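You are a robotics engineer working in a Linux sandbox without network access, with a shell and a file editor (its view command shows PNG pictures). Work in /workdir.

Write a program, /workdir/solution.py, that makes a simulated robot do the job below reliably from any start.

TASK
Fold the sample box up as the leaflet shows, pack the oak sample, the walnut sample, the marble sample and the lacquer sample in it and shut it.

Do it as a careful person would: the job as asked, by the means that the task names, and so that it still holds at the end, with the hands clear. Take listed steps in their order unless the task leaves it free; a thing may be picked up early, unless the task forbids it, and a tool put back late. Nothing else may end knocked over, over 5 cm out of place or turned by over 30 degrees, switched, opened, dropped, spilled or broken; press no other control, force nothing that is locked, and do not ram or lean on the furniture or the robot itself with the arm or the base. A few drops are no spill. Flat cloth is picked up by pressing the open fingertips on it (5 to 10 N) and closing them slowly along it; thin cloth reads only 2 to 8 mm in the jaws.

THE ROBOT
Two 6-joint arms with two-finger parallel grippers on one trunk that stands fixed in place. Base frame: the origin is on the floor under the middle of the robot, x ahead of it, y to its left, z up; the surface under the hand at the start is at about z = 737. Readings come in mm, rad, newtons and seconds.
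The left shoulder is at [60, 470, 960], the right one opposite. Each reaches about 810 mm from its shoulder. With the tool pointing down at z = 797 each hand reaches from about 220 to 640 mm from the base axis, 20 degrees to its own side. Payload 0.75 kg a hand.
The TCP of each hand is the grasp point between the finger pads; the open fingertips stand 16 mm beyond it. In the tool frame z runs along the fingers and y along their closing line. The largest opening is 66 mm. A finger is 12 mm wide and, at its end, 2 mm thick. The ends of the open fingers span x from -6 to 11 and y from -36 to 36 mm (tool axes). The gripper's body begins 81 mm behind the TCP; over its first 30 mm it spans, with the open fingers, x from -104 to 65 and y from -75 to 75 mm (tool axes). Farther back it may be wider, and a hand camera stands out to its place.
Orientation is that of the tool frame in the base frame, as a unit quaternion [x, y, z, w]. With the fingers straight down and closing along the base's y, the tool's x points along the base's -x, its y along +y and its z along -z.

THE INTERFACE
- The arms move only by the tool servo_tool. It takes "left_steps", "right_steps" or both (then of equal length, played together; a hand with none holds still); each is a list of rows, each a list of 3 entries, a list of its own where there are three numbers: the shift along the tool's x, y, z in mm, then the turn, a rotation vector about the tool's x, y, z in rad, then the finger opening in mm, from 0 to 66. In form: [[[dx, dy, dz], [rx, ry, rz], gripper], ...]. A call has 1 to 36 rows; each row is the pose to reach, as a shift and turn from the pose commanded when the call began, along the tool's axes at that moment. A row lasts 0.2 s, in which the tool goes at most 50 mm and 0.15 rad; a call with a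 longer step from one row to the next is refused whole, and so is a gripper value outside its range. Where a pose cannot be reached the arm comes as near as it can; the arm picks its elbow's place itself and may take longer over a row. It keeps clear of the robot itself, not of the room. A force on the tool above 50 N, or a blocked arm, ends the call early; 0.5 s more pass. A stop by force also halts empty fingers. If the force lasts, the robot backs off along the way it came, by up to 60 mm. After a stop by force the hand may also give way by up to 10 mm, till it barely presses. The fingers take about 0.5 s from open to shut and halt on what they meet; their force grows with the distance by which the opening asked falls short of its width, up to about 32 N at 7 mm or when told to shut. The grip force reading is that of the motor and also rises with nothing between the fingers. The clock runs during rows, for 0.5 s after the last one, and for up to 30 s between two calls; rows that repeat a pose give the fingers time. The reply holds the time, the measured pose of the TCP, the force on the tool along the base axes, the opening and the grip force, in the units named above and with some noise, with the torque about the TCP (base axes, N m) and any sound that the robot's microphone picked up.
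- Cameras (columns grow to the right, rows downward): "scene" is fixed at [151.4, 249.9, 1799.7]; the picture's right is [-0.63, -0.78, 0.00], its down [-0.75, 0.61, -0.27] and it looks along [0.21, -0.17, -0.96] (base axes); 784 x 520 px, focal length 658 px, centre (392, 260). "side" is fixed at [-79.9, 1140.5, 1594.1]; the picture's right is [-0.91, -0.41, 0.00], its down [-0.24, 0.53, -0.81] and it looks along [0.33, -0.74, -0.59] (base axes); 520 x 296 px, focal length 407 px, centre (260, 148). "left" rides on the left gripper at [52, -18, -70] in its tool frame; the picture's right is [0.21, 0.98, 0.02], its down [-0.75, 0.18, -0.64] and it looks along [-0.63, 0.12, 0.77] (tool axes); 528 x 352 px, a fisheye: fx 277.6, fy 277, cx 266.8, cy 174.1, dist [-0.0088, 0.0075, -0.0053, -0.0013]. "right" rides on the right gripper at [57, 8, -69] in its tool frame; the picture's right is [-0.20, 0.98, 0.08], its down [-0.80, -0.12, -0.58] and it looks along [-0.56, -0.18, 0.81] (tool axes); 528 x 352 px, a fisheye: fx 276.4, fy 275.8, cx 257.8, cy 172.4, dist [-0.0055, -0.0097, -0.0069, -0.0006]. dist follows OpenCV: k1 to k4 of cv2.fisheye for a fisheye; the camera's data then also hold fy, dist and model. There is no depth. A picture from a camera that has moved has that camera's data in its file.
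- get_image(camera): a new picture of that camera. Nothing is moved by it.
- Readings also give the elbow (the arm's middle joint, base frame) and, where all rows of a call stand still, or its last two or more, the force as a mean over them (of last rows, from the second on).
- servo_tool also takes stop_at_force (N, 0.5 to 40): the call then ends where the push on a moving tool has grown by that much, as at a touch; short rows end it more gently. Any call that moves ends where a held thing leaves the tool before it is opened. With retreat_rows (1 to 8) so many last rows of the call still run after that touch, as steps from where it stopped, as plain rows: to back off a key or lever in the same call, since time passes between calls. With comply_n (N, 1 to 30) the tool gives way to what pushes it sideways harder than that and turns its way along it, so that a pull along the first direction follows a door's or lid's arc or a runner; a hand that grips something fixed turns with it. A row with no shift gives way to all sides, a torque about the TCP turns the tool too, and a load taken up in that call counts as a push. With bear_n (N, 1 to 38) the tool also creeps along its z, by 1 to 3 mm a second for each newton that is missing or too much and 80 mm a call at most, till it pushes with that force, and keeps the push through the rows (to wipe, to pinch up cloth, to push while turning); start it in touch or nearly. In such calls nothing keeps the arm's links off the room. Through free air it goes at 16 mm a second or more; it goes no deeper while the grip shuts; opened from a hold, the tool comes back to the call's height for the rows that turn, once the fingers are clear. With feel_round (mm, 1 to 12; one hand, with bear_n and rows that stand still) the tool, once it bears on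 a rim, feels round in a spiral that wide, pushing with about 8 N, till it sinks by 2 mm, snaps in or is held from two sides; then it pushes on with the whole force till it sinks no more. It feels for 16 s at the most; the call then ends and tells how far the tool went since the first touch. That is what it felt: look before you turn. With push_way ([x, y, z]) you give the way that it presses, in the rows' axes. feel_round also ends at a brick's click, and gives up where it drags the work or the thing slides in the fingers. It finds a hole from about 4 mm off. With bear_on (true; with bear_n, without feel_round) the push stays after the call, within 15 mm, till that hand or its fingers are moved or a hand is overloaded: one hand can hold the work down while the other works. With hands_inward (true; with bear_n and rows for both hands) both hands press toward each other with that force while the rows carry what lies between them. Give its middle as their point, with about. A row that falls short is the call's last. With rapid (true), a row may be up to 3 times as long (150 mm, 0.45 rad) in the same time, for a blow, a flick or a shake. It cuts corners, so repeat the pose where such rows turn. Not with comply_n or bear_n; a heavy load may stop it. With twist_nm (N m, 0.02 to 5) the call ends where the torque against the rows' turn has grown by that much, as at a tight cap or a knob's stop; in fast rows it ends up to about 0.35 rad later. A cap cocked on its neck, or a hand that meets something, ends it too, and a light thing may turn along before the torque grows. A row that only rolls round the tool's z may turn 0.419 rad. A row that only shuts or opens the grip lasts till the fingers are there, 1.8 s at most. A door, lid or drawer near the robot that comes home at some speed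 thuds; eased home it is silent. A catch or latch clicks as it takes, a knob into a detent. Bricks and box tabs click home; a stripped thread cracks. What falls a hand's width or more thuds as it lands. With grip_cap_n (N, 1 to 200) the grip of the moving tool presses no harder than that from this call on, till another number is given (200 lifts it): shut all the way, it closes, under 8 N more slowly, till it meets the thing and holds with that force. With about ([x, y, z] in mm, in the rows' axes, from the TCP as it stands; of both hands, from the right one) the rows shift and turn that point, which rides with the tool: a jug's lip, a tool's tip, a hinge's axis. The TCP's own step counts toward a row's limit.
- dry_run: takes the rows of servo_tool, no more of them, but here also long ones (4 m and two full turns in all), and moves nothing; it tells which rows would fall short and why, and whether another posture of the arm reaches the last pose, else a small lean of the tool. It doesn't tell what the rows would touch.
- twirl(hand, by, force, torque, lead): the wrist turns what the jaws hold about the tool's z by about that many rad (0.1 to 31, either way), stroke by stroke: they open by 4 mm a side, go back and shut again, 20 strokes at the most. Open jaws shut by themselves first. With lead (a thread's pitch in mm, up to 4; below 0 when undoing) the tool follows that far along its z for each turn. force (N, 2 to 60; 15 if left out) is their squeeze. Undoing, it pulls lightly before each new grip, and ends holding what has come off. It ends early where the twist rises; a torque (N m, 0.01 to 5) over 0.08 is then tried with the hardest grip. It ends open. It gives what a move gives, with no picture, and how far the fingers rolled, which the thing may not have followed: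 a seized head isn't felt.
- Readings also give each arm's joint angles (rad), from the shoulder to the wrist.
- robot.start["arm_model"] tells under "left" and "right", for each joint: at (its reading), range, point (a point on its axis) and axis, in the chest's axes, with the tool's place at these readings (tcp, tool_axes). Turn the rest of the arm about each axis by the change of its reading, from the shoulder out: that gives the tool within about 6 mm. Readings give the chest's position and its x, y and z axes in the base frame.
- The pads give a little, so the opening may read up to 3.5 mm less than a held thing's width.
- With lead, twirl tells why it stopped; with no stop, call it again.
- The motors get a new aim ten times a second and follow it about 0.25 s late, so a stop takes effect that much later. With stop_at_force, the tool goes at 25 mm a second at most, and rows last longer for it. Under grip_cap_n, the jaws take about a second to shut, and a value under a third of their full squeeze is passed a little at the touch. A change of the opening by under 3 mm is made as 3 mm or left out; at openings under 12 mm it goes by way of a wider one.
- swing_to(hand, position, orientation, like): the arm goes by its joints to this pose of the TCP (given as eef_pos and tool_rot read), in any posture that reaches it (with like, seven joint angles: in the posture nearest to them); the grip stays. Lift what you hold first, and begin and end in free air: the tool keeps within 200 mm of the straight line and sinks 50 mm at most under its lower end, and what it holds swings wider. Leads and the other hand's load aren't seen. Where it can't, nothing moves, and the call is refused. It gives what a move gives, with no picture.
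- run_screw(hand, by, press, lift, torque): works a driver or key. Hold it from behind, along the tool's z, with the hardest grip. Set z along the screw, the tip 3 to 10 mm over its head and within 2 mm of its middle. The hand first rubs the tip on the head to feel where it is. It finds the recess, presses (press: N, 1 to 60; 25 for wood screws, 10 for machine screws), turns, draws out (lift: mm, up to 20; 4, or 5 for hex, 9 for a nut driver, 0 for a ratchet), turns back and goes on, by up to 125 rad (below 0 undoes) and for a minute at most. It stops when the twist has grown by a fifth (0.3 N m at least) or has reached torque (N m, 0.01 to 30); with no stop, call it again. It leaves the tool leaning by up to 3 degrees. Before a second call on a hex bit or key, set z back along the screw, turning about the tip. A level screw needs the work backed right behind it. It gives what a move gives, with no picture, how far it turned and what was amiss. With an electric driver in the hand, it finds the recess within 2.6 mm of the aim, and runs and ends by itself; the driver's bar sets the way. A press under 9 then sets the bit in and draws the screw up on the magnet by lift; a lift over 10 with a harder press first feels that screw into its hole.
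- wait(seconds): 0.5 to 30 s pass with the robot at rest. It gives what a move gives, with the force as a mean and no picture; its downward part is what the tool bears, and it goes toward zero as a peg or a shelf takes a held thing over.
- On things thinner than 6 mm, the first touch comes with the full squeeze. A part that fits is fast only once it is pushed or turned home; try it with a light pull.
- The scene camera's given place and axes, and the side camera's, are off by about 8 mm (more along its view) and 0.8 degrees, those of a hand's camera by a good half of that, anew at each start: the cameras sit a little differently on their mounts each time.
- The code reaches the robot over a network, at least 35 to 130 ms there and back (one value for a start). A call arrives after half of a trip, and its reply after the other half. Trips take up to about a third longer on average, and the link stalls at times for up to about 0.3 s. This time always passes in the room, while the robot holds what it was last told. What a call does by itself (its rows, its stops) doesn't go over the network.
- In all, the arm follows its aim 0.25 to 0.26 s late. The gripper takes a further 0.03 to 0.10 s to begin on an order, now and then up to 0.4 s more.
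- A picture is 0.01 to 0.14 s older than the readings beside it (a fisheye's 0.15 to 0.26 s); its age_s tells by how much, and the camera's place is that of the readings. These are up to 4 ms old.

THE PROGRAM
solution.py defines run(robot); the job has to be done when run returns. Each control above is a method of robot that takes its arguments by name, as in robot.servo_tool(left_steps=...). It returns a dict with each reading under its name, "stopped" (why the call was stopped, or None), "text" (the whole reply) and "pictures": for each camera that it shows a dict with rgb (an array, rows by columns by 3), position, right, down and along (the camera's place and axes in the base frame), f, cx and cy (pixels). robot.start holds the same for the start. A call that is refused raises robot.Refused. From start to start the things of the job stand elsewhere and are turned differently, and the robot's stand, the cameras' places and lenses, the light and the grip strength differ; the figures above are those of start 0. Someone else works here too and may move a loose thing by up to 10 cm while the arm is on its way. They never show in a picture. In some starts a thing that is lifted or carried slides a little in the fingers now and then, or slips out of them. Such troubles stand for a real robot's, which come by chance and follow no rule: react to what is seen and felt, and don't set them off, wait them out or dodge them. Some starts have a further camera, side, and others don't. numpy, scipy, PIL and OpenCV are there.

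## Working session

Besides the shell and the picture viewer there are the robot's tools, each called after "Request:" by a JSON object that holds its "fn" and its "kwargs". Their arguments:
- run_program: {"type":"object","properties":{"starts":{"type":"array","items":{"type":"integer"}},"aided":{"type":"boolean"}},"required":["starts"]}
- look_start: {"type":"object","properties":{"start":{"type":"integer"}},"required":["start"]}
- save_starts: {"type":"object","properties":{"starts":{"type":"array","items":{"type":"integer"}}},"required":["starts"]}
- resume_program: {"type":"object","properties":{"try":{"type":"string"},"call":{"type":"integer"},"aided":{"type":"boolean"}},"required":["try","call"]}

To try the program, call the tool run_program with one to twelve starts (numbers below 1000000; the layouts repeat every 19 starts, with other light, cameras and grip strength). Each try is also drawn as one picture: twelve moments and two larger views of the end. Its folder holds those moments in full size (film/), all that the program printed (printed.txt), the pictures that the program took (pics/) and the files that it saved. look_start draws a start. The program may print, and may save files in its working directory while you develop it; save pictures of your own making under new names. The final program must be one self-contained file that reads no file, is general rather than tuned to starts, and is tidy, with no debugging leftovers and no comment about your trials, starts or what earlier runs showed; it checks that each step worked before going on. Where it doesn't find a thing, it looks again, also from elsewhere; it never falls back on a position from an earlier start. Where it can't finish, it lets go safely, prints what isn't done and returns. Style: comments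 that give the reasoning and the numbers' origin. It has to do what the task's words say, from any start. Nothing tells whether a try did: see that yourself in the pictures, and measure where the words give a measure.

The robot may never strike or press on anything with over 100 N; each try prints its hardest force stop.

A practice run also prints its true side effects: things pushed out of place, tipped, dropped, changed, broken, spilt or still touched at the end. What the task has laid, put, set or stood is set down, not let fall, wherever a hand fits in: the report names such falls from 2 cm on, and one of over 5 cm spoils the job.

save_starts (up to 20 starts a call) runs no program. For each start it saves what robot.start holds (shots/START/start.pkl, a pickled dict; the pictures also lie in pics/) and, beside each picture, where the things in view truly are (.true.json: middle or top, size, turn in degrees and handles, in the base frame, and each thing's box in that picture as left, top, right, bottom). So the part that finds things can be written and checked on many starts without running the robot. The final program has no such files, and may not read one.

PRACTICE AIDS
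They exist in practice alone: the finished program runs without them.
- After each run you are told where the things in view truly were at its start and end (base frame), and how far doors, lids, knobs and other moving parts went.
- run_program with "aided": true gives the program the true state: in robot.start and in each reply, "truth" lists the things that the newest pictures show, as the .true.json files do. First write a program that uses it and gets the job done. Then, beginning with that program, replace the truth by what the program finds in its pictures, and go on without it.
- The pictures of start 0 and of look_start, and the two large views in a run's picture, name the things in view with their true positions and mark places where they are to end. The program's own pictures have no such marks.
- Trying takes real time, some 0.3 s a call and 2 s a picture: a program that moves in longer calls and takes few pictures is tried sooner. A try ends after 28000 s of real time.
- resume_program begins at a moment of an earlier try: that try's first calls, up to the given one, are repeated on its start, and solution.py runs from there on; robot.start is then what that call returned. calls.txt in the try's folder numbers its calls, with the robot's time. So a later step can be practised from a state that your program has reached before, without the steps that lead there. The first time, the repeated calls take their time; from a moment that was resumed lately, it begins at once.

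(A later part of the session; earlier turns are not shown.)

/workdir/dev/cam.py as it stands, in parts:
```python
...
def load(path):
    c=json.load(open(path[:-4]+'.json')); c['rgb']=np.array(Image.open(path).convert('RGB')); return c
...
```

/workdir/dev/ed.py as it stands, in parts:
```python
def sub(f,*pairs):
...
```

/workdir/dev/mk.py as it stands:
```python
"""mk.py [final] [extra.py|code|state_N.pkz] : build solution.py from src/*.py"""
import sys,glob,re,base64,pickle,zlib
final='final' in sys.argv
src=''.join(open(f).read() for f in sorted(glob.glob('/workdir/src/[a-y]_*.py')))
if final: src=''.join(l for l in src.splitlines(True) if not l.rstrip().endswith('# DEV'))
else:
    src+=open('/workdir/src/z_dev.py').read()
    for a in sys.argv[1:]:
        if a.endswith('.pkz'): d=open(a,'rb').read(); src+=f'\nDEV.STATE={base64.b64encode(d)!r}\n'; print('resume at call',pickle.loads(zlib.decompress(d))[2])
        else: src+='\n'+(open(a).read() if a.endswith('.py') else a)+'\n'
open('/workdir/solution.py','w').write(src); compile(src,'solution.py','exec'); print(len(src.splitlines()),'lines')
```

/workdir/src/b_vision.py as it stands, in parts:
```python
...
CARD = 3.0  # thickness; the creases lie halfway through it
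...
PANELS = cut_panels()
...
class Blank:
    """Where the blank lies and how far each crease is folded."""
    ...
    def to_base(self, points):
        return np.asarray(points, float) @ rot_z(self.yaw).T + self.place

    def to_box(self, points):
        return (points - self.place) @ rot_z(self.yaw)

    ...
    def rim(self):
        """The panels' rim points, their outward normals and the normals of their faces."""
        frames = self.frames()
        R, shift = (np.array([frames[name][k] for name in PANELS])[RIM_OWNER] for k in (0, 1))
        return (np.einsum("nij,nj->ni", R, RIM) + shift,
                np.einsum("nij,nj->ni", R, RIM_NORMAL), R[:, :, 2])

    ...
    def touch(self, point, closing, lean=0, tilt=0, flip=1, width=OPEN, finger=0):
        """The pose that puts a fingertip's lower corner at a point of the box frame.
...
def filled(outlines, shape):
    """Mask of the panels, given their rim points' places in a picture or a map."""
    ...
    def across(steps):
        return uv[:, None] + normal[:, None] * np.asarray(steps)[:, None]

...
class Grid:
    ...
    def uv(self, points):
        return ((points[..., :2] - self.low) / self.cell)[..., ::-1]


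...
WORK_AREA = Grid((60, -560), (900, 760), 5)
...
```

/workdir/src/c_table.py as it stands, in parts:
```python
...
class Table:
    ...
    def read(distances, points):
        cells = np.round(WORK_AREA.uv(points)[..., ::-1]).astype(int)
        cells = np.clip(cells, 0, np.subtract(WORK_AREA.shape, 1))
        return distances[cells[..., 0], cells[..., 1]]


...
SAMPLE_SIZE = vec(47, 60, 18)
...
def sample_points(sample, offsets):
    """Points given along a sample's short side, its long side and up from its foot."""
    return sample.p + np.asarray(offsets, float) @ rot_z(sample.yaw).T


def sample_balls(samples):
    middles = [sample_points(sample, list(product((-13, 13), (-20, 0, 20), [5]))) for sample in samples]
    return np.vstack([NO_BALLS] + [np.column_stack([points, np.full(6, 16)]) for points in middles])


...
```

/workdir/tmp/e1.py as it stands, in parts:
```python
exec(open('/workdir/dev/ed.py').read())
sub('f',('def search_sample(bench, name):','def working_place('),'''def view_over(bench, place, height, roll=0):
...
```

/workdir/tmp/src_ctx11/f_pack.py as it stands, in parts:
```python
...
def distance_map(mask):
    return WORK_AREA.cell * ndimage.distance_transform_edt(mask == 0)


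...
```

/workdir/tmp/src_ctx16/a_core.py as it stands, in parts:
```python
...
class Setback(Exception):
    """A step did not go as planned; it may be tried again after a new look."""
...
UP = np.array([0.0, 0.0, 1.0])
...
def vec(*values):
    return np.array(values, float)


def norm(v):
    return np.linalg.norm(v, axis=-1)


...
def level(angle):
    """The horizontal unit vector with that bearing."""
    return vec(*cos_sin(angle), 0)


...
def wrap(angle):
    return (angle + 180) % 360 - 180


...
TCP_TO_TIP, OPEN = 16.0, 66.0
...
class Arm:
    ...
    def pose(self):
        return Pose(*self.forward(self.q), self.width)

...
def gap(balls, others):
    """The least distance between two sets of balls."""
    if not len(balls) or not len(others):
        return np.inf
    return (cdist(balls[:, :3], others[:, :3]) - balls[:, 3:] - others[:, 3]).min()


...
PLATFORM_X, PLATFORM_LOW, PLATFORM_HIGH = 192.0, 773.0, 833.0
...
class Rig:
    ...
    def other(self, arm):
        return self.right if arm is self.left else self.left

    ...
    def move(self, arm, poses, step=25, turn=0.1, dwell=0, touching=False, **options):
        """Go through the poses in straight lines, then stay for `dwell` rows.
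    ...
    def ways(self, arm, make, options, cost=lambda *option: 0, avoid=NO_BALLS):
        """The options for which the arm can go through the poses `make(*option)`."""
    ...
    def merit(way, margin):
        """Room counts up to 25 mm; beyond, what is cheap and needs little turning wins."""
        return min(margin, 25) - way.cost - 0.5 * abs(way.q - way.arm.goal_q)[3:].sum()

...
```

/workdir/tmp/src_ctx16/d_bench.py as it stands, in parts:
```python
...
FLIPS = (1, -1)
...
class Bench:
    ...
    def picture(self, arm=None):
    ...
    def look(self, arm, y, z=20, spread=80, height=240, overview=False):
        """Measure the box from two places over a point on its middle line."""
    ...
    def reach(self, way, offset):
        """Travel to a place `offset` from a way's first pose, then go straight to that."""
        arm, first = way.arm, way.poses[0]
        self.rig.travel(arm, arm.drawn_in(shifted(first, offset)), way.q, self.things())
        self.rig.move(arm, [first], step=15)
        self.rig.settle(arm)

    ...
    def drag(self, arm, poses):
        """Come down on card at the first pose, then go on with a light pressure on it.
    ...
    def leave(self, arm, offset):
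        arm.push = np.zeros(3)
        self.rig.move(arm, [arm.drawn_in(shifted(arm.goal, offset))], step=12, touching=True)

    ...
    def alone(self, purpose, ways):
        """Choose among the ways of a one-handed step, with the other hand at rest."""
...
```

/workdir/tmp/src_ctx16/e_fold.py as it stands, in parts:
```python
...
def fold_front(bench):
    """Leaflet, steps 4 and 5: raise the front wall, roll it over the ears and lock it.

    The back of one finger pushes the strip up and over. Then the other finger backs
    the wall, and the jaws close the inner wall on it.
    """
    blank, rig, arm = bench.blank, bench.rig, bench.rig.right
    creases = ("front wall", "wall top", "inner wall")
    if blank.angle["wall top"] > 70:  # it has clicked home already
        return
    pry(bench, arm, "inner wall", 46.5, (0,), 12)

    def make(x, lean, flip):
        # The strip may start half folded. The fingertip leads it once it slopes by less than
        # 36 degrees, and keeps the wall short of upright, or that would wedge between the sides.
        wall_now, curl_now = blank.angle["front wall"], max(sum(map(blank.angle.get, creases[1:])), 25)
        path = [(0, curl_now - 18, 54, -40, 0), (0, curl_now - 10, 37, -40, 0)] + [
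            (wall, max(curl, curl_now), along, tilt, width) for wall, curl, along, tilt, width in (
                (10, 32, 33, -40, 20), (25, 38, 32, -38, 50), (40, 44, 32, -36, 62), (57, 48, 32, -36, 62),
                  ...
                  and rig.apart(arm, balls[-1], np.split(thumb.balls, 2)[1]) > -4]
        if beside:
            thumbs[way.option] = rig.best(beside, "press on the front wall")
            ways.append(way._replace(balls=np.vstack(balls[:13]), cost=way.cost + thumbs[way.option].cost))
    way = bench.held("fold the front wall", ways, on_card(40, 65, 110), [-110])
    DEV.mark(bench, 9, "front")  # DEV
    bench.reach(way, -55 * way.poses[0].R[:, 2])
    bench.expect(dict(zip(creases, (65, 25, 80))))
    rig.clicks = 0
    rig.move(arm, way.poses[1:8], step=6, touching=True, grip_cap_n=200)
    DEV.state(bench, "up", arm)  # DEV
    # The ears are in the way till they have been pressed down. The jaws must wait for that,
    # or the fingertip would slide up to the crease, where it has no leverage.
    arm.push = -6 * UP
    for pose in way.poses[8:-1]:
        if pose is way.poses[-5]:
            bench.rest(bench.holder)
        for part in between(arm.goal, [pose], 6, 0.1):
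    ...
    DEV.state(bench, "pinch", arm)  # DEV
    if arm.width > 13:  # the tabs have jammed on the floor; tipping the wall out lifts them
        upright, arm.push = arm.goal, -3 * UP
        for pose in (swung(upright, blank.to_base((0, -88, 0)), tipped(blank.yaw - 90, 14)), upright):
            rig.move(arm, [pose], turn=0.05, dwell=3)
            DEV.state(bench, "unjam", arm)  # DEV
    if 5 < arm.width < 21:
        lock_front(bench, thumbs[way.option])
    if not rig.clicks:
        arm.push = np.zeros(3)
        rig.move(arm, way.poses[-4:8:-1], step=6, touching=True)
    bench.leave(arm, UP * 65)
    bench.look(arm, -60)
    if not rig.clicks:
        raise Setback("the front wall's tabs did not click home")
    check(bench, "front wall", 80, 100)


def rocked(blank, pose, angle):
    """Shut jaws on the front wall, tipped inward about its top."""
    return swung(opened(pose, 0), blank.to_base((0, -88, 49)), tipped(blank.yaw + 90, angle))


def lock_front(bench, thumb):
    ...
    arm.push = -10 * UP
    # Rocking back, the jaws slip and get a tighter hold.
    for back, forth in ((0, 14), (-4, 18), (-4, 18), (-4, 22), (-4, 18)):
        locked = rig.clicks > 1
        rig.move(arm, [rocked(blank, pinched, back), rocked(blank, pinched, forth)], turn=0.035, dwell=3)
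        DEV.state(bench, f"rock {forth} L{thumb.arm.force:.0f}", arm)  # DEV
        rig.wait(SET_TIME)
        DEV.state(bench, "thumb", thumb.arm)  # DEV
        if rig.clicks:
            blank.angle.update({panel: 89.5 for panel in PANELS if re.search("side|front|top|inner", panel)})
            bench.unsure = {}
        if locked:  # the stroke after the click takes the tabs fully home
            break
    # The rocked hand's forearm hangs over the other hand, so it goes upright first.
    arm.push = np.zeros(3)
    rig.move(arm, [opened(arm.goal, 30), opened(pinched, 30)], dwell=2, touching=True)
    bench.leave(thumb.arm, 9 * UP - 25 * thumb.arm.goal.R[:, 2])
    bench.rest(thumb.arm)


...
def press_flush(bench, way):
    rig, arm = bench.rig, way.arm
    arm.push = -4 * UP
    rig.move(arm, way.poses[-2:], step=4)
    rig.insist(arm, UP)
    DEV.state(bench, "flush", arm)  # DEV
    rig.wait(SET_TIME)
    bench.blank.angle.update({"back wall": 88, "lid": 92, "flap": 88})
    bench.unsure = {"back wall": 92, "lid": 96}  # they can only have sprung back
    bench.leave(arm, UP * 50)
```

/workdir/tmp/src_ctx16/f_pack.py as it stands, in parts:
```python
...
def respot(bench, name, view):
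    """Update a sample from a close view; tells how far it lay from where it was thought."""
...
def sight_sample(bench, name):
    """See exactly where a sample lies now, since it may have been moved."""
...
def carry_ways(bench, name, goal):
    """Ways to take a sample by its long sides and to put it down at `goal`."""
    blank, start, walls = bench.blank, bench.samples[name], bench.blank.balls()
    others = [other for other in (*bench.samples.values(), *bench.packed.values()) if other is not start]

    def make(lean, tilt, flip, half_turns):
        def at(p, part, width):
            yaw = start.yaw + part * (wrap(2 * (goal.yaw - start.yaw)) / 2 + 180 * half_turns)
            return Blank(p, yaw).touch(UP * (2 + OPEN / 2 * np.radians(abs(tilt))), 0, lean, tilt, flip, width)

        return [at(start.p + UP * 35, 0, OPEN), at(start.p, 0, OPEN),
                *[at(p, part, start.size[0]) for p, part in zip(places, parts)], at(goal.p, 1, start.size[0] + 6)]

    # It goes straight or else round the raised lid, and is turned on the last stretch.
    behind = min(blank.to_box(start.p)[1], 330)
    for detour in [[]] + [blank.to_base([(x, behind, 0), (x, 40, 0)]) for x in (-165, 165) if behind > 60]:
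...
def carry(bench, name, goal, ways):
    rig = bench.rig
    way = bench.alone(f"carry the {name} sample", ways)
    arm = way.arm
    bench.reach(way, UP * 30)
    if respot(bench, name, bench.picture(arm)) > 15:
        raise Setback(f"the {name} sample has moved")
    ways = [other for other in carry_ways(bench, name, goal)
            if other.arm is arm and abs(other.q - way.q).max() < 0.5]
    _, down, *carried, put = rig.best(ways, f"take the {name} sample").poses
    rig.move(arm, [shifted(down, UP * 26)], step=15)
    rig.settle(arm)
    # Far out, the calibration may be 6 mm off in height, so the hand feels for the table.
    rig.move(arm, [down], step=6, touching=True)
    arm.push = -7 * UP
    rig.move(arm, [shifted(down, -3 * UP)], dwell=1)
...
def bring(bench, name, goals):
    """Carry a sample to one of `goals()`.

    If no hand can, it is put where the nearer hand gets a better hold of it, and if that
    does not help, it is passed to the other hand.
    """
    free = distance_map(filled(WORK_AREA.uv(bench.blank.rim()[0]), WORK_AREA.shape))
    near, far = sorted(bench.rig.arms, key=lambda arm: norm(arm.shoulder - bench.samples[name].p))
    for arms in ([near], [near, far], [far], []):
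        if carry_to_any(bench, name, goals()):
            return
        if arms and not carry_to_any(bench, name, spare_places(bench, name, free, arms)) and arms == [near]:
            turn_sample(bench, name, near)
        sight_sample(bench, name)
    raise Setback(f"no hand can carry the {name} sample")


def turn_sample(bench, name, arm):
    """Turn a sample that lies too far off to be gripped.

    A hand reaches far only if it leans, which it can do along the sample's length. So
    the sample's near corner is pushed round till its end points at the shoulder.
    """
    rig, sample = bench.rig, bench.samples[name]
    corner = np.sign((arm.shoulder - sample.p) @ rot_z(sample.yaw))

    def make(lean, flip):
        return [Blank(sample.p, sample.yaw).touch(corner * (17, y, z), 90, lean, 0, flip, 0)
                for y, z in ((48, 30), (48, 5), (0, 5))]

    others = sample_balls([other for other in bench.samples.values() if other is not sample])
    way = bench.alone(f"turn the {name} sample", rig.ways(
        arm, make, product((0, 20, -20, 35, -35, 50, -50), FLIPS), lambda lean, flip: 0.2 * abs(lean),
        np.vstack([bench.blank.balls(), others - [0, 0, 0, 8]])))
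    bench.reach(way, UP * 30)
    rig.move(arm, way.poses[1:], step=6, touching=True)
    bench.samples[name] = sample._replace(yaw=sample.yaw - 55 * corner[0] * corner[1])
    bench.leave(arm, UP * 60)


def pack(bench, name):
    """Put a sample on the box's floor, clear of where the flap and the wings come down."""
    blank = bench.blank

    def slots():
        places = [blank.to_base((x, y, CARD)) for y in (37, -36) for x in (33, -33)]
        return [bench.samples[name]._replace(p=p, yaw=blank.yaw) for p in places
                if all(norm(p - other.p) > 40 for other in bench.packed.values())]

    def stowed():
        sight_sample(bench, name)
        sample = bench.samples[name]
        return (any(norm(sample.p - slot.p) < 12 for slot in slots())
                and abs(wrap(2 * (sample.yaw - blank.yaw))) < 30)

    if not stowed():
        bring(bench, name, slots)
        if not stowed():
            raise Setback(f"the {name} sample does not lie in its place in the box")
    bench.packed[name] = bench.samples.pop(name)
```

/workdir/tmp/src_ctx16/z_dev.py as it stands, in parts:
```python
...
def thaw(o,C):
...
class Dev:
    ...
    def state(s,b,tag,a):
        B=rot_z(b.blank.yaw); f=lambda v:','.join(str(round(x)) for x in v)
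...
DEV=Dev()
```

```bash
cd /workdir && cat dev/ed.py && python3 - <<'E'
exec(open('/workdir/dev/ed.py').read())
sub('e', '''    if blank.angle["wall top"] > 70:  # it has clicked home already
        return
''','''    if rig.clicks:  # it clicked home before a setback
        note_locked(bench)
        return bench.look(arm, -60)
''',
'''    rig.clicks = 0
''','',
'''    if not rig.clicks:
        arm.push = np.zeros(3)
''','''    if rig.clicks:
        note_locked(bench)
    else:
        arm.push = np.zeros(3)
''',
'''            blank.angle.update({panel: 89.5 for panel in PANELS if re.search("side|front|top|inner", panel)})
            bench.unsure = {}
''','''            note_locked(bench)
''',
'''def rocked(blank''','''def note_locked(bench):
    """With the tabs home, the sides and the front stand square, which pictures could not tell."""
    bench.blank.angle.update({panel: 89.5 for panel in PANELS if re.search("side|front|top|inner", panel)})
    bench.unsure, bench.last_unsure = {}, {}


def rocked(blank''')
sub('f', '''    if respot(bench, name, bench.picture(arm)) > 15:
        raise Setback(f"the {name} sample has moved")
''','''    from_above = bench.samples[name]
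    if respot(bench, name, bench.picture(arm)) > 15:
        raise Setback(f"the {name} sample has moved")
    if bench.samples[name].score < min(from_above.score, 0.78):  # partly hidden from here
        bench.samples[name] = from_above
''',
"turn_sample(bench, name, near)","drag_sample(bench, name, near)",
('def turn_sample(','def pack('),'''def drag_sample(bench, name, arm):
    """Drag a sample toward the middle of the hand's reach, from too far off or too near the robot.

    A hand gets to such places only if it leans, and in a grip it can lean only along the
    sample. With one fingertip on the sample and one behind its end, it can lean across.
    """
    table, sample = bench.table, bench.samples[name]
    others = np.vstack([bench.blank.balls(),
                        sample_balls([other for other in bench.samples.values() if other is not sample])])
    from_blank = distance_map(filled(WORK_AREA.uv(bench.blank.rim()[0]), WORK_AREA.shape))

    def dragged(end, slant):
        return sample._replace(p=sample.p + 50 * level(sample.yaw - 90 * end + slant))

    def make(end, slant, lean, flip):
        return [Blank(p, sample.yaw).touch(vec(0, end * (sample.size[1] / 2 - 30 + off), SAMPLE_SIZE[2] + z),
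                                           90 * end, lean, -18, flip, 32, -1)
                for p, off, z in ((sample.p, 8, 16), (sample.p, 8, 0), (dragged(end, slant).p, 0, 0))]

    def cost(end, slant, lean, flip):
        balls = sample_balls([dragged(end, slant)])
        room = min(gap(balls, others), *[table.read(distances, balls).min() - 16
                                         for distances in (table.inside, table.from_stand, from_blank)])
        return norm(dragged(end, slant).p[:2] - (380, 230 * arm.side)) + 0.2 * abs(lean) + 3 * max(-room, 0)

    way = bench.alone(f"drag the {name} sample", bench.rig.ways(
        arm, make, product((1, -1), (-55, -30, 0, 30, 55), (0, 15, -15, 30, -30, 42, -42), FLIPS),
        cost, others - [0, 0, 0, 6]))
    bench.reach(way, -50 * way.poses[0].R[:, 2])
    bench.drag(arm, way.poses[1:])
    DEV.state(bench, "dragged", arm)  # DEV
    bench.samples[name] = dragged(*way.option[:2])
    bench.leave(arm, 15 * UP - 50 * arm.goal.R[:, 2])


''',
('''    def slots():''','''    if not stowed():
        bring'''),'''    def slots():
        # The front row goes midway between the back row and the flap.
        packed, free = [blank.to_box(other.p) - (0, other.size[1] / 2, 0) for other in bench.packed.values()], []
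        for x in (33, -33):
            fronts = [y for other_x, y, _ in packed if other_x * x > 0]
            if len(fronts) < 2:
                free.append((x, (fronts[0] + FLAP_LINE) / 2 if fronts else 39, CARD))
        return [bench.samples[name]._replace(p=blank.to_base(place), yaw=blank.yaw)
                for place in sorted(free, key=lambda place: -place[1])]

    def stowed():
        sight_sample(bench, name)
        sample = bench.samples[name]
        corners = sample_points(sample, vec(*product((-0.5, 0.5), (-0.5, 0.5), [0])) * sample.size)
        return (any(norm(sample.p - slot.p) < 12 for slot in slots())
                and abs(wrap(2 * (sample.yaw - blank.yaw))) < 30 and blank.to_box(corners)[:, 1].min() > FLAP_LINE)

''',
'''def pack(bench''','''FLAP_LINE = -72  # in the box frame, 2 mm behind where the flap comes down


def pack(bench''')
E
sed -n '/^def drag_sample/,/^def drag_sample/p;/^FLAP_LINE/,$p' src/f_pack.py; grep -n "def to_box" -A3 src/b_vision.py; grep -n "def balls" -A12 src/b_vision.py
```

```text
def sub(f,*pairs):
    import glob
    p=glob.glob(f'/workdir/src/{f}_*.py')[0] if len(f)==1 else f; s=open(p).read()
    for a,b in zip(pairs[::2],pairs[1::2]):
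        if isinstance(a,tuple):
            i=s.index(a[0]); j=s.index(a[1],i+1) if a[1] else len(s); s=s[:i]+b+s[j:]
        else:
            assert s.count(a)==1,(s.count(a),a); s=s.replace(a,b)
    open(p,'w').write(s)
def drag_sample(bench, name, arm):
    """Drag a sample toward the middle of the hand's reach, from too far off or too near the robot.

    A hand gets to such places only if it leans, and in a grip it can lean only along the
    sample. With one fingertip on the sample and one behind its end, it can lean across.
    """
    table, sample = bench.table, bench.samples[name]
    others = np.vstack([bench.blank.balls(),
                        sample_balls([other for other in bench.samples.values() if other is not sample])])
    from_blank = distance_map(filled(WORK_AREA.uv(bench.blank.rim()[0]), WORK_AREA.shape))

    def dragged(end, slant):
        return sample._replace(p=sample.p + 50 * level(sample.yaw - 90 * end + slant))

    def make(end, slant, lean, flip):
        return [Blank(p, sample.yaw).touch(vec(0, end * (sample.size[1] / 2 - 30 + off), SAMPLE_SIZE[2] + z),
                                           90 * end, lean, -18, flip, 32, -1)
                for p, off, z in ((sample.p, 8, 16), (sample.p, 8, 0), (dragged(end, slant).p, 0, 0))]

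    def cost(end, slant, lean, flip):
        balls = sample_balls([dragged(end, slant)])
        room = min(gap(balls, others), *[table.read(distances, balls).min() - 16
                                         for distances in (table.inside, table.from_stand, from_blank)])
        return norm(dragged(end, slant).p[:2] - (380, 230 * arm.side)) + 0.2 * abs(lean) + 3 * max(-room, 0)

    way = bench.alone(f"drag the {name} sample", bench.rig.ways(
        arm, make, product((1, -1), (-55, -30, 0, 30, 55), (0, 15, -15, 30, -30, 42, -42), FLIPS),
        cost, others - [0, 0, 0, 6]))
    bench.reach(way, -50 * way.poses[0].R[:, 2])
    bench.drag(arm, way.poses[1:])
    DEV.state(bench, "dragged", arm)  # DEV
    bench.samples[name] = dragged(*way.option[:2])
    bench.leave(arm, 15 * UP - 50 * arm.goal.R[:, 2])


FLAP_LINE = -72  # in the box frame, 2 mm behind where the flap comes down
FLAP_LINE = -72  # in the box frame, 2 mm behind where the flap comes down




def pack(bench, name):
def pack(bench, name):
    """Put a sample on the box's floor, clear of where the flap and the wings come down."""
    """Put a sample on the box's floor, clear of where the flap and the wings come down."""
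    blank = bench.blank
    blank = bench.blank


    def slots():
    def slots():
        # The front row goes midway between the back row and the flap.
        # The front row goes midway between the back row and the flap.
        packed, free = [blank.to_box(other.p) - (0, other.size[1] / 2, 0) for other in bench.packed.values()], []
        packed, free = [blank.to_box(other.p) - (0, other.size[1] / 2, 0) for other in bench.packed.values()], []
        for x in (33, -33):
        for x in (33, -33):
            fronts = [y for other_x, y, _ in packed if other_x * x > 0]
            fronts = [y for other_x, y, _ in packed if other_x * x > 0]
            if len(fronts) < 2:
            if len(fronts) < 2:
                free.append((x, (fronts[0] + FLAP_LINE) / 2 if fronts else 39, CARD))
                free.append((x, (fronts[0] + FLAP_LINE) / 2 if fronts else 39, CARD))
        return [bench.samples[name]._replace(p=blank.to_base(place), yaw=blank.yaw)
        return [bench.samples[name]._replace(p=blank.to_base(place), yaw=blank.yaw)
                for place in sorted(free, key=lambda place: -place[1])]
                for place in sorted(free, key=lambda place: -place[1])]


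    def stowed():
    def stowed():
        sight_sample(bench, name)
        sight_sample(bench, name)
        sample = bench.samples[name]
        sample = bench.samples[name]
        corners = sample_points(sample, vec(*product((-0.5, 0.5), (-0.5, 0.5), [0])) * sample.size)
        corners = sample_points(sample, vec(*product((-0.5, 0.5), (-0.5, 0.5), [0])) * sample.size)
        return (any(norm(sample.p - slot.p) < 12 for slot in slots())
        return (any(norm(sample.p - slot.p) < 12 for slot in slots())
                and abs(wrap(2 * (sample.yaw - blank.yaw))) < 30 and blank.to_box(corners)[:, 1].min() > FLAP_LINE)
                and abs(wrap(2 * (sample.yaw - blank.yaw))) < 30 and blank.to_box(corners)[:, 1].min() > FLAP_LINE)


    if not stowed():
    if not stowed():
        bring(bench, name, slots)
        bring(bench, name, slots)
        if not stowed():
        if not stowed():
            raise Setback(f"the {name} sample does not lie in its place in the box")
            raise Setback(f"the {name} sample does not lie in its place in the box")
    bench.packed[name] = bench.samples.pop(name)
    bench.packed[name] = bench.samples.pop(name)
207:    def to_box(self, points):
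208-        return (points - self.place) @ rot_z(self.yaw)
209-
210-    def frames(self):
232:    def balls(self):
233-        """Small balls along the edges and across the faces of what stands off the table."""
234-        rim = self.rim()[0]
235-        lid = rim[RIM_OWNER == list(PANELS).index("lid")]
236-        points = np.vstack([rim[::2], (lid[::6] + lid.mean(axis=0)) / 2])
237-        points = points[points[:, 2] > self.place[2] + 10]
238-        return np.column_stack([points, np.full(len(points), CARD / 2)])
239-
240-    def touch(self, point, closing, lean=0, tilt=0, flip=1, width=OPEN, finger=0):
241-        """The pose that puts a fingertip's lower corner at a point of the box frame.
242-
243-        `finger` is 1 for the one on the side of the bearing `closing`, -1 for the
244-        other and 0 for the middle between them.
```

```bash
cd /workdir && python3 - <<'E'
exec(open('/workdir/dev/ed.py').read())
sub('f', '''        return (any(norm(sample.p - slot.p) < 12 for slot in slots())
                and abs(wrap(2 * (sample.yaw - blank.yaw))) < 30 and blank.to_box(corners)[:, 1].min() > FLAP_LINE)
''','''        ys = blank.to_box(corners)[:, 1]
        return (any(norm(sample.p - slot.p) < 12 for slot in slots()) and abs(wrap(2 * (sample.yaw - blank.yaw))) < 30
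                and ys.min() > (FLAP_LINE if ys.mean() < 0 else -2))  # the front row needs 70 mm
''')
sub('e', '''    DEV.state(bench, "flush", arm)  # DEV
''','''    DEV.state(bench, "flush", arm)  # DEV
    short = arm.pose.p[2] - arm.goal.p[2]
''','''  # they can only have sprung back
    bench.leave(arm, UP * 50)
''','''  # they can only have sprung back
    bench.leave(arm, UP * 50)
    if short > 4:
        raise Setback("something holds the lid up")
''')
E
cat > tmp/t3.py <<'E'
exec(open('/workdir/dev/load.py').read())
st,i,n,T=pickle.loads(zlib.decompress(open('runs/125_start73/state_1.pkz','rb').read())); b=thaw(st,{})
b.samples={'marble':b.samples['marble']}
class Got(Exception): pass
def alone(p,ways): raise Got(max(ways,key=lambda w:b.rig.merit(w,w.margin)) if ways else None)
b.alone=alone
for x,y,yaw in [(214,-16,-4),(214,-16,30),(214,-16,-30),(210,-250,0),(222,-400,0),(225,18,0),(680,-120,30),(700,-300,15),(650,0,40)]:
    s=b.samples['marble']=b.samples['marble']._replace(p=vec(x,y,b.table.z),yaw=yaw)
    arm=min(b.rig.arms,key=lambda a:norm(a.shoulder-s.p)); t=time.time()
    try: drag_sample(b,'marble',arm)
    except Got as g:
        w=g.args[0]; print(x,y,yaw,arm.name,w and (w.option,round(w.margin),(50*level(yaw-90*w.option[0]+w.option[1])).round()),round(time.time()-t,1))
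E
python3 tmp/t3.py; ls runs/125_start73/*.pkz; sed -n '186,193p' runs/125_start73/calls.txt | cut -c1-100
```

```text
214 -16 -4 right ((1, 30, -15, -1), 13, array([ 22., -45.,   0.])) 0.1
214 -16 30 right ((-1, -55, 30, -1), 13, array([21., 45.,  0.])) 0.1
214 -16 -30 right ((1, 55, -15, -1), 25, array([ 21., -45.,   0.])) 0.1
210 -250 0 right ((-1, -55, 42, -1), 21, array([41., 29.,  0.])) 0.1
222 -400 0 right ((-1, -30, 15, 1), 26, array([25., 43.,  0.])) 0.1
225 18 0 left ((-1, -30, 0, 1), 15, array([25., 43.,  0.])) 0.1
680 -120 30 right None 0.0
700 -300 15 right ((-1, 0, -42, -1), 33, array([-13.,  48.,   0.])) 0.0
650 0 40 left None 0.0
runs/125_start73/look_0082.pkz
runs/125_start73/look_0162.pkz
runs/125_start73/look_0200.pkz
runs/125_start73/look_0216.pkz
runs/125_start73/look_0244.pkz
runs/125_start73/look_0274.pkz
runs/125_start73/look_0303.pkz
runs/125_start73/look_0333.pkz
runs/125_start73/look_0362.pkz
runs/125_start73/look_0392.pkz
runs/125_start73/look_0423.pkz
runs/125_start73/sightings.pkz
runs/125_start73/state_0.pkz
runs/125_start73/state_1.pkz
186 418.0 s servo_tool
187 418.1 s get_image
188 430.1 s servo_tool
189 430.2 s get_image
190 433.7 s servo_tool
191 433.8 s get_image
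192 438.5 s servo_tool
193 441.4 s servo_tool
```

```bash
cd /workdir && python3 - <<'E'
exec(open('/workdir/dev/ed.py').read())
sub('f','''        return norm(dragged(end, slant).p[:2] - (380, 230 * arm.side)) + 0.2 * abs(lean) + 3 * max(-room, 0)
''','''        astray = (dragged(end, slant).p[:2] - (380, 230 * arm.side)) * (2, 1)
        return norm(astray) + 0.2 * abs(lean) + 4 * max(-room, 0)
''',"(-55, -30, 0, 30, 55), (0, 15, -15, 30, -30, 42, -42), FLIPS),","(-55, -30, 0, 30, 55), range(-52, 53, 13), FLIPS),")
import pickle,zlib
st,vs,T,fr=pickle.loads(zlib.decompress(open('runs/125_start73/look_0200.pkz','rb').read()))
open('tmp/s73.pkz','wb').write(zlib.compress(pickle.dumps((st,1,200,T))))
E
python3 tmp/t3.py; sed -n '198,203p' runs/125_start73/calls.txt | cut -c1-100; grep -n "#200\|#201" runs/125_start73/log.txt | cut -c1-100; python3 dev/mk.py tmp/s73.pkz "DEV.patience=3;DEV.last=1"
```

```text
214 -16 -4 right ((1, 55, -13, -1), 15, array([ 39., -31.,   0.])) 0.1
214 -16 30 right ((-1, -55, 26, -1), 27, array([21., 45.,  0.])) 0.1
214 -16 -30 right ((1, 55, -13, -1), 24, array([ 21., -45.,   0.])) 0.1
210 -250 0 right ((-1, -55, 39, -1), 20, array([41., 29.,  0.])) 0.1
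222 -400 0 right ((-1, -30, 13, 1), 24, array([25., 43.,  0.])) 0.1
225 18 0 left ((-1, -55, 0, 1), 15, array([41., 29.,  0.])) 0.1
680 -120 30 right ((-1, 55, -52, -1), 8, array([-50.,   4.,   0.])) 0.0
700 -300 15 right ((-1, 30, -39, -1), 32, array([-35.,  35.,   0.])) 0.1
650 0 40 left None 0.0
198 448.2 s get_image
199 451.7 s servo_tool
200 451.8 s get_image
201 454.8 s servo_tool
202 458.9 s servo_tool
203 459.0 s get_image
57:#200   look 0.95 [475. 244.] -2 err -2,0,-2,1 
58:#200 goal [404.   76.  729.5] 0
resume at call 200
2707 lines
```

Request:
{"fn": "resume_program", "kwargs": {"try": "125_start73", "call": 200, "aided": true}}

```text
start 73: the program ran to its end; ended at 1231 s after 340 calls; force stops 0; side effects: none; picture: runs/126_start73/film.png
truly, at the start (base frame, mm): sample box middle [477.0, 244.0, 733.0], turned -3.0 degrees; oak sample middle [411.0, -27.0, 740.0], turned -142.0 degrees; sample box inside top [477.0, 246.0, 734.0], turned -3.0 degrees; walnut sample middle [282.0, -92.0, 740.0], turned 72.0 degrees; marble sample middle [298.0, 6.0, 740.0], turned -16.0 degrees; lacquer sample middle [535.0, -5.0, 740.0], turned 61.0 degrees; sample box left side middle [361.0, 249.0, 733.0], turned to 0.0 degrees (shut 90.0, open 0.0); sample box left front ear middle [356.0, 137.0, 733.0], turned to -0.0 degrees (shut 90.0, open 0.0); sample box front wall middle [472.0, 133.0, 733.0], turned to -0.0 degrees (shut 90.0, open 0.0); sample box left back ear middle [366.0, 359.0, 733.0], turned to 0.0 degrees (shut 90.0, open 0.0); sample box wall top middle [471.0, 106.0, 733.0], turned to -0.0 degrees (shut 90.0, open 0.0); sample box inner wall middle [469.0, 79.0, 733.0], turned to 0.0 degrees (shut 90.0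, open 0.0); sample box back wall middle [482.0, 355.0, 733.0], turned to -0.0 degrees (shut 90.0, open 0.0); sample box right side middle [592.0, 239.0, 733.0], turned to 0.0 degrees (shut 90.0, open 0.0); sample box right front ear middle [587.0, 126.0, 733.0], turned to -0.0 degrees (shut 90.0, open 0.0); sample box left lid wing middle [381.0, 468.0, 733.0], turned to 0.0 degrees (shut 90.0, open 0.0)
truly, at the end (base frame, mm): sample box middle [405.0, 75.0, 733.0], turned -3.0 degrees; oak sample middle [592.0, -146.0, 740.0], turned 120.0 degrees; sample box inside top [405.0, 77.0, 734.0], turned -3.0 degrees; walnut sample middle [542.0, -227.0, 740.0], turned 116.0 degrees; marble sample middle [192.0, -79.0, 740.0], turned -62.0 degrees; lacquer sample middle [630.0, -248.0, 740.0], turned -69.0 degrees; sample box left lid wing middle [312.0, 300.0, 733.0], turned to 0.0 degrees (shut 90.0, open 0.0); sample box lid flap middle [423.0, 392.0, 733.0], turned to -0.0 degrees (shut 90.0, open 0.0); sample box lid middle [417.0, 291.0, 733.0], turned to 0.0 degrees (shut 90.0, open 0.0); sample box left back ear middle [296.0, 191.0, 733.0], turned to 0.0 degrees (shut 90.0, open 0.0); sample box back wall middle [411.0, 186.0, 733.0], turned to -0.0 degrees (shut 90.0, open 0.0); sample box right lid wing middle [523.0, 288.0, 733.0], turned to 0.0 degrees (shut 90.0, open 0.0); sample box left side middle [290.0, 81.0, 733.0], turned to 0.0 degrees (shut 90.0, open 0.0); sample box inner wall middle [396.0, -90.0, 733.0], turned to -0.0 degrees (shut 90.0, open 0.0); sample box right back ear middle [527.0, 179.0, 733.0], turned to 0.0 degrees (shut 90.0, open 0.0); sample box wall top middle [398.0, -63.0, 733.0], turned to 0.1 degrees (shut 90.0, open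 0.0)
truly, parts that move: sample box left side turns from 90 (shut) to 0 (open) degrees: 0 at the start, 0 to 0 on the way, 0 at the end; sample box left front ear turns from 90 (shut) to 0 (open) degrees: -0 at the start, -0 to -0 on the way, 0 at the end; sample box front wall turns from 90 (shut) to 0 (open) degrees: -0 at the start, -0 to -0 on the way, 0 at the end; sample box left back ear turns from 90 (shut) to 0 (open) degrees: 0 at the start, 0 to 0 on the way, 0 at the end; sample box wall top turns from 90 (shut) to 0 (open) degrees: -0 at the start, -0 to 0.1 on the way, 0.1 at the end; sample box inner wall turns from 90 (shut) to 0 (open) degrees: 0 at the start, 0 to 0 on the way, -0 at the end; sample box back wall turns from 90 (shut) to 0 (open) degrees: -0 at the start, -0 to -0 on the way, -0 at the end; sample box right side turns from 90 (shut) to 0 (open) degrees: 0 at the start, 0 to 0 on the way, 0 at the end
```

```bash
cd /workdir && cut -c1-140 runs/126*/log.txt | head -30
```

```text
#200 ===== 1 calibrate the hands t=0
#200 goal [404.   76.  729.4] 0
#203   sample marble [214.5 -16.5] moved 0 0.75 err [ 1.5 -0.5] -1
#203 plan drag the marble sample right (-1, 55, -13, -1) 21 21
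#212   dragged lag -1,-2,-4 push 0,0,-8 w32.1 F16 err -2,0,-2,1 
#215   sample marble [216.  -40.4] moved 34 0.74 err [ 2.  -1.4] -2
#217   sample marble [216.  -38.9] moved 2 0.77 err [2.  0.1] 2
#219   sample marble [216.  -38.9] moved 0 0.78 err [2.  0.1] 2
#221   sample marble [216.  -38.9] moved 0 0.78 err [2.  0.1] 2
#221 SETBACK no hand can carry the marble sample
#230   look 0.97 [476. 244.] -2 err -1,0,-2,1 
#230 goal [404.   76.  729.4] 0
#233   sample marble [216.  -38.9] moved 0 0.76 err [2.  0.1] 2
#233 plan drag the marble sample right (-1, 55, -13, -1) 25 25
#241   dragged lag 0,-2,-5 push 0,0,-8 w32.1 F14 err -1,0,-2,1 
#244   sample marble [214.7 -60.9] moved 33 0.71 err [3.7 0.1] -3
#244 plan carry the marble sample right (-36, 0, 1, 0) 0 0
#244 tight travel right [-10, -11, -12, -11, -13]
#249   sample marble [211.7 -60.9] moved 3 0.79 err [0.7 0.1] 1
#249 SETBACK no hand reaches to take the marble sample
#261   look 0.95 [475. 245.] -2 err -2,0,-2,1 
#261 goal [404.   76.  729.5] 0
#264   sample marble [211.7 -60.9] moved 0 0.72 err [0.7 0.1] 1
#264 plan drag the marble sample right (-1, 55, -13, -1) 22 22
#273   dragged lag 0,-1,-3 push 0,0,-8 w32.1 F11 err -2,0,-2,1 
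#276   sample marble [204.7 -83. ] moved 32 0.59 err [3.7 0. ] 3
#278 respot failed marble []
#286 respot failed marble []
#294   sample marble [208.5 -76.5] moved 6 0.62 err [7.5 6.5] 87
#296   sample marble [208.5 -76.5] moved 0 0.57 err [7.5 6.5] 87
```

```bash
cd /workdir && python3 - <<'E'
exec(open('/workdir/dev/ed.py').read())
sub('f',"drag_sample(bench, name, near)","steer_sample(bench, name, near)",
('def drag_sample(','FLAP_LINE = '),'''def steer_sample(bench, name, arm):
    """Push a sample that lies too far off, or too near the robot, to where it can be gripped.

    A hand gets to such places only if it leans, and in a grip it can lean only along the
    sample. Pushed at one end, off its middle, the sample goes in a curve: it turns by the
    push's offset over the square of its half diagonal, some 5 degrees in 9 mm.
    """
    table, sample = bench.table, bench.samples[name]
    others = np.vstack([bench.blank.balls(),
                        sample_balls([other for other in bench.samples.values() if other is not sample])])
    from_blank = distance_map(filled(WORK_AREA.uv(bench.blank.rim()[0]), WORK_AREA.shape))

    def curve(end, side):
        places = [sample]
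        for _ in range(8):
            places.append(sample._replace(p=sample_points(places[-1], (0, -9 * end, 0)),
                                          yaw=places[-1].yaw - 5 * end * side))
        return places

    def make(end, side, lean, flip):
        # The hand tilts so that the other fingertip passes over the sample.
        def at(place, off=0, z=6):
            return Blank(place.p, place.yaw).touch(vec(14 * side, (sample.size[1] / 2 + off) * end, z),
                                                   90 * end, lean, -25, flip, 44, 1)

        return [at(sample, 9, 26), at(sample, 9), *map(at, curve(end, side))]

    def cost(end, side, lean, flip):
        places = curve(end, side)
        balls = sample_balls(places[4:])
        room = min(gap(balls, others), table.read(table.inside, balls).min(),
                   *[table.read(distances, balls).min() - 16 for distances in (table.from_stand, from_blank)])
        return norm((places[-1].p[:2] - (380, 230 * arm.side)) * (3, 1)) + 0.2 * abs(lean) + 4 * max(-room, 0)

    way = bench.alone(f"push the {name} sample", bench.rig.ways(
        arm, make, product((1, -1), (1, -1), range(-52, 53, 13), FLIPS), cost, others - [0, 0, 0, 6]))
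    bench.reach(way, -50 * way.poses[0].R[:, 2])
    bench.rig.move(arm, way.poses[1:], step=6, touching=True)
    DEV.state(bench, "steered", arm)  # DEV
    bench.samples[name] = curve(*way.option[:2])[-1]
    bench.leave(arm, 15 * UP - 50 * arm.goal.R[:, 2])


''')
sub('tmp/t3.py','drag_sample','steer_sample',"(50*level(yaw-90*w.option[0]+w.option[1])).round()","(w.poses[-1].p-w.poses[2].p).round()")
E
python3 tmp/t3.py; python3 dev/mk.py tmp/s73.pkz "DEV.patience=3;DEV.last=1;TRIES=2"
```

```text
214 -16 -4 right ((-1, -1, 52, 1), 7, array([22., 81.,  0.])) 0.1
214 -16 30 right None 0.1
214 -16 -30 right ((-1, 1, 39, -1), 4, array([25., 74.,  0.])) 0.1
210 -250 0 right ((-1, -1, 52, 1), 8, array([16., 82.,  0.])) 0.1
222 -400 0 right ((-1, -1, 52, 1), 17, array([16., 82.,  0.])) 0.1
225 18 0 left ((1, -1, -39, 1), 5, array([ 17., -82.,   0.])) 0.1
680 -120 30 right None 0.0
700 -300 15 right ((-1, -1, -26, -1), 14, array([-5., 77.,  0.])) 0.1
650 0 40 left None 0.0
resume at call 200
2714 lines
```

```bash
cd /workdir && python3 - <<'E'
exec(open('/workdir/dev/ed.py').read())
sub('f','''if other is not start]

''','''if other is not start]
    # Close to the robot, it is taken nearer to its outer end.
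    off = np.clip((PLATFORM_X + 58 - start.p[0]) / 2, 0, 14) * np.sign(level(start.yaw + 90)[0])

''',"touch(UP * (2 + OPEN / 2 * np.radians(abs(tilt))), 0, lean","touch(vec(0, off, 2 + OPEN / 2 * np.radians(abs(tilt))), 0, lean")
E
python3 dev/mk.py tmp/s73.pkz "DEV.patience=3;DEV.last=1;TRIES=2"
```

```text
resume at call 200
2716 lines
```

Request:
{"fn": "resume_program", "kwargs": {"try": "125_start73", "call": 200, "aided": true}}

```text
start 73: the program ran to its end; ended at 718 s after 127 calls; force stops 0; side effects: none; picture: runs/127_start73/film.png
truly, at the start (base frame, mm): sample box middle [477.0, 244.0, 733.0], turned -3.0 degrees; oak sample middle [411.0, -27.0, 740.0], turned -142.0 degrees; sample box inside top [477.0, 246.0, 734.0], turned -3.0 degrees; walnut sample middle [282.0, -92.0, 740.0], turned 72.0 degrees; marble sample middle [298.0, 6.0, 740.0], turned -16.0 degrees; lacquer sample middle [535.0, -5.0, 740.0], turned 61.0 degrees; sample box left side middle [361.0, 249.0, 733.0], turned to 0.0 degrees (shut 90.0, open 0.0); sample box left front ear middle [356.0, 137.0, 733.0], turned to -0.0 degrees (shut 90.0, open 0.0); sample box front wall middle [472.0, 133.0, 733.0], turned to -0.0 degrees (shut 90.0, open 0.0); sample box left back ear middle [366.0, 359.0, 733.0], turned to 0.0 degrees (shut 90.0, open 0.0); sample box wall top middle [471.0, 106.0, 733.0], turned to -0.0 degrees (shut 90.0, open 0.0); sample box inner wall middle [469.0, 79.0, 733.0], turned to 0.0 degrees (shut 90.0, open 0.0); sample box back wall middle [482.0, 355.0, 733.0], turned to -0.0 degrees (shut 90.0, open 0.0); sample box right side middle [592.0, 239.0, 733.0], turned to 0.0 degrees (shut 90.0, open 0.0); sample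 box right front ear middle [587.0, 126.0, 733.0], turned to -0.0 degrees (shut 90.0, open 0.0); sample box left lid wing middle [381.0, 468.0, 733.0], turned to 0.0 degrees (shut 90.0, open 0.0)
truly, at the end (base frame, mm): sample box middle [411.0, 81.0, 733.0], turned 0.0 degrees; oak sample middle [592.0, -146.0, 740.0], turned 120.0 degrees; sample box inside top [411.0, 83.0, 734.0], turned 0.0 degrees; walnut sample middle [542.0, -227.0, 740.0], turned 116.0 degrees; marble sample middle [601.0, -55.0, 740.0], turned 128.0 degrees; lacquer sample middle [630.0, -248.0, 740.0], turned -69.0 degrees; sample box left lid wing middle [304.0, 300.0, 733.0], turned to 0.0 degrees (shut 90.0, open 0.0); sample box lid flap middle [409.0, 399.0, 733.0], turned to 0.0 degrees (shut 90.0, open 0.0); sample box lid middle [410.0, 298.0, 733.0], turned to -0.0 degrees (shut 90.0, open 0.0); sample box left back ear middle [295.0, 191.0, 733.0], turned to 0.0 degrees (shut 90.0, open 0.0); sample box back wall middle [410.0, 192.0, 733.0], turned to 0.0 degrees (shut 90.0, open 0.0); sample box right lid wing middle [515.0, 301.0, 733.0], turned to 0.0 degrees (shut 90.0, open 0.0); sample box left side middle [295.0, 81.0, 733.0], turned to 0.0 degrees (shut 90.0, open 0.0); sample box right back ear middle [526.0, 192.0, 733.0], turned to 0.0 degrees (shut 90.0, open 0.0); sample box inner wall middle [412.0, -84.0, 733.0], turned to -0.0 degrees (shut 90.0, open 0.0); sample box wall top middle [412.0, -57.0, 733.0], turned to 0.0 degrees (shut 90.0, open 0.0)
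truly, parts that move: sample box left side turns from 90 (shut) to 0 (open) degrees: 0 at the start, 0 to 0 on the way, 0 at the end; sample box left front ear turns from 90 (shut) to 0 (open) degrees: -0 at the start, -0 to -0 on the way, 0 at the end; sample box front wall turns from 90 (shut) to 0 (open) degrees: -0 at the start, -0 to -0 on the way, 0 at the end; sample box left back ear turns from 90 (shut) to 0 (open) degrees: 0 at the start, 0 to 0 on the way, 0 at the end; sample box wall top turns from 90 (shut) to 0 (open) degrees: -0 at the start, -0 to -0 on the way, 0 at the end; sample box inner wall turns from 90 (shut) to 0 (open) degrees: 0 at the start, 0 to 0 on the way, -0 at the end; sample box back wall turns from 90 (shut) to 0 (open) degrees: -0 at the start, -0 to -0 on the way, 0 at the end; sample box right side turns from 90 (shut) to 0 (open) degrees: 0 at the start, 0 to 0 on the way, 0 at the end
```

```bash
cd /workdir && cut -c1-140 runs/127*/log.txt | head -20
```

```text
#200 ===== 1 calibrate the hands t=0
#200 goal [404.   76.  729.4] 0
#203   sample marble [214.5 -16.5] moved 0 0.75 err [ 1.5 -0.5] -1
#203 plan push the marble sample right (1, 1, 52, -1) 1 1
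#207   steered lag -3,-3,-1 push 0,0,0 w44.1 F8 err -2,0,-2,1 
#210   sample marble [251.9  30.3] moved 12 0.97 err [-0.1 -0.7] 1
#211 plan carry the marble sample left (-12, 0, -1, 0) 26 26
#215   sample marble [251.9  27.3] moved 3 0.86 err [-0.1 -3.7] 1
#219   down lag -1,2,2 push 0,0,-7 w66.0 F14 err -2,0,-2,1 
#221   gripped lag -2,3,-1 push 0,0,0 w44.5 F2 err -2,0,-2,1 
#225   put lag -1,1,1 push 0,0,0 w44.5 F4 err -2,0,-2,1 
#227   sample marble [260.   0.] moved 0 0.97 err [-1. -3.] 1
#230   sample marble [261.5   3. ] moved 3 0.96 err [0.5 0. ] -1
#230 plan carry the marble sample right (-36, 0, -1, -1) 9 9
#236   sample marble [261.5   1.5] moved 2 0.92 err [ 0.5 -1.5] -1
#242   down lag 2,2,0 push 0,0,-7 w65.8 F11 err -2,0,-2,1 
#244   gripped lag 2,-1,0 push 0,0,0 w44.5 F18 err -2,0,-2,1 
#249   put lag -2,1,2 push 0,0,0 w44.5 F16 err -2,0,-2,1 
#251   sample marble [600. -60.] moved 0 0.96 err [-1. -5.] -1
#252 plan push the blank left (0, -1) 21 21
```

```bash
cd /workdir && python3 dev/mk.py "DEV.patience=16"
```

```text
2714 lines
```

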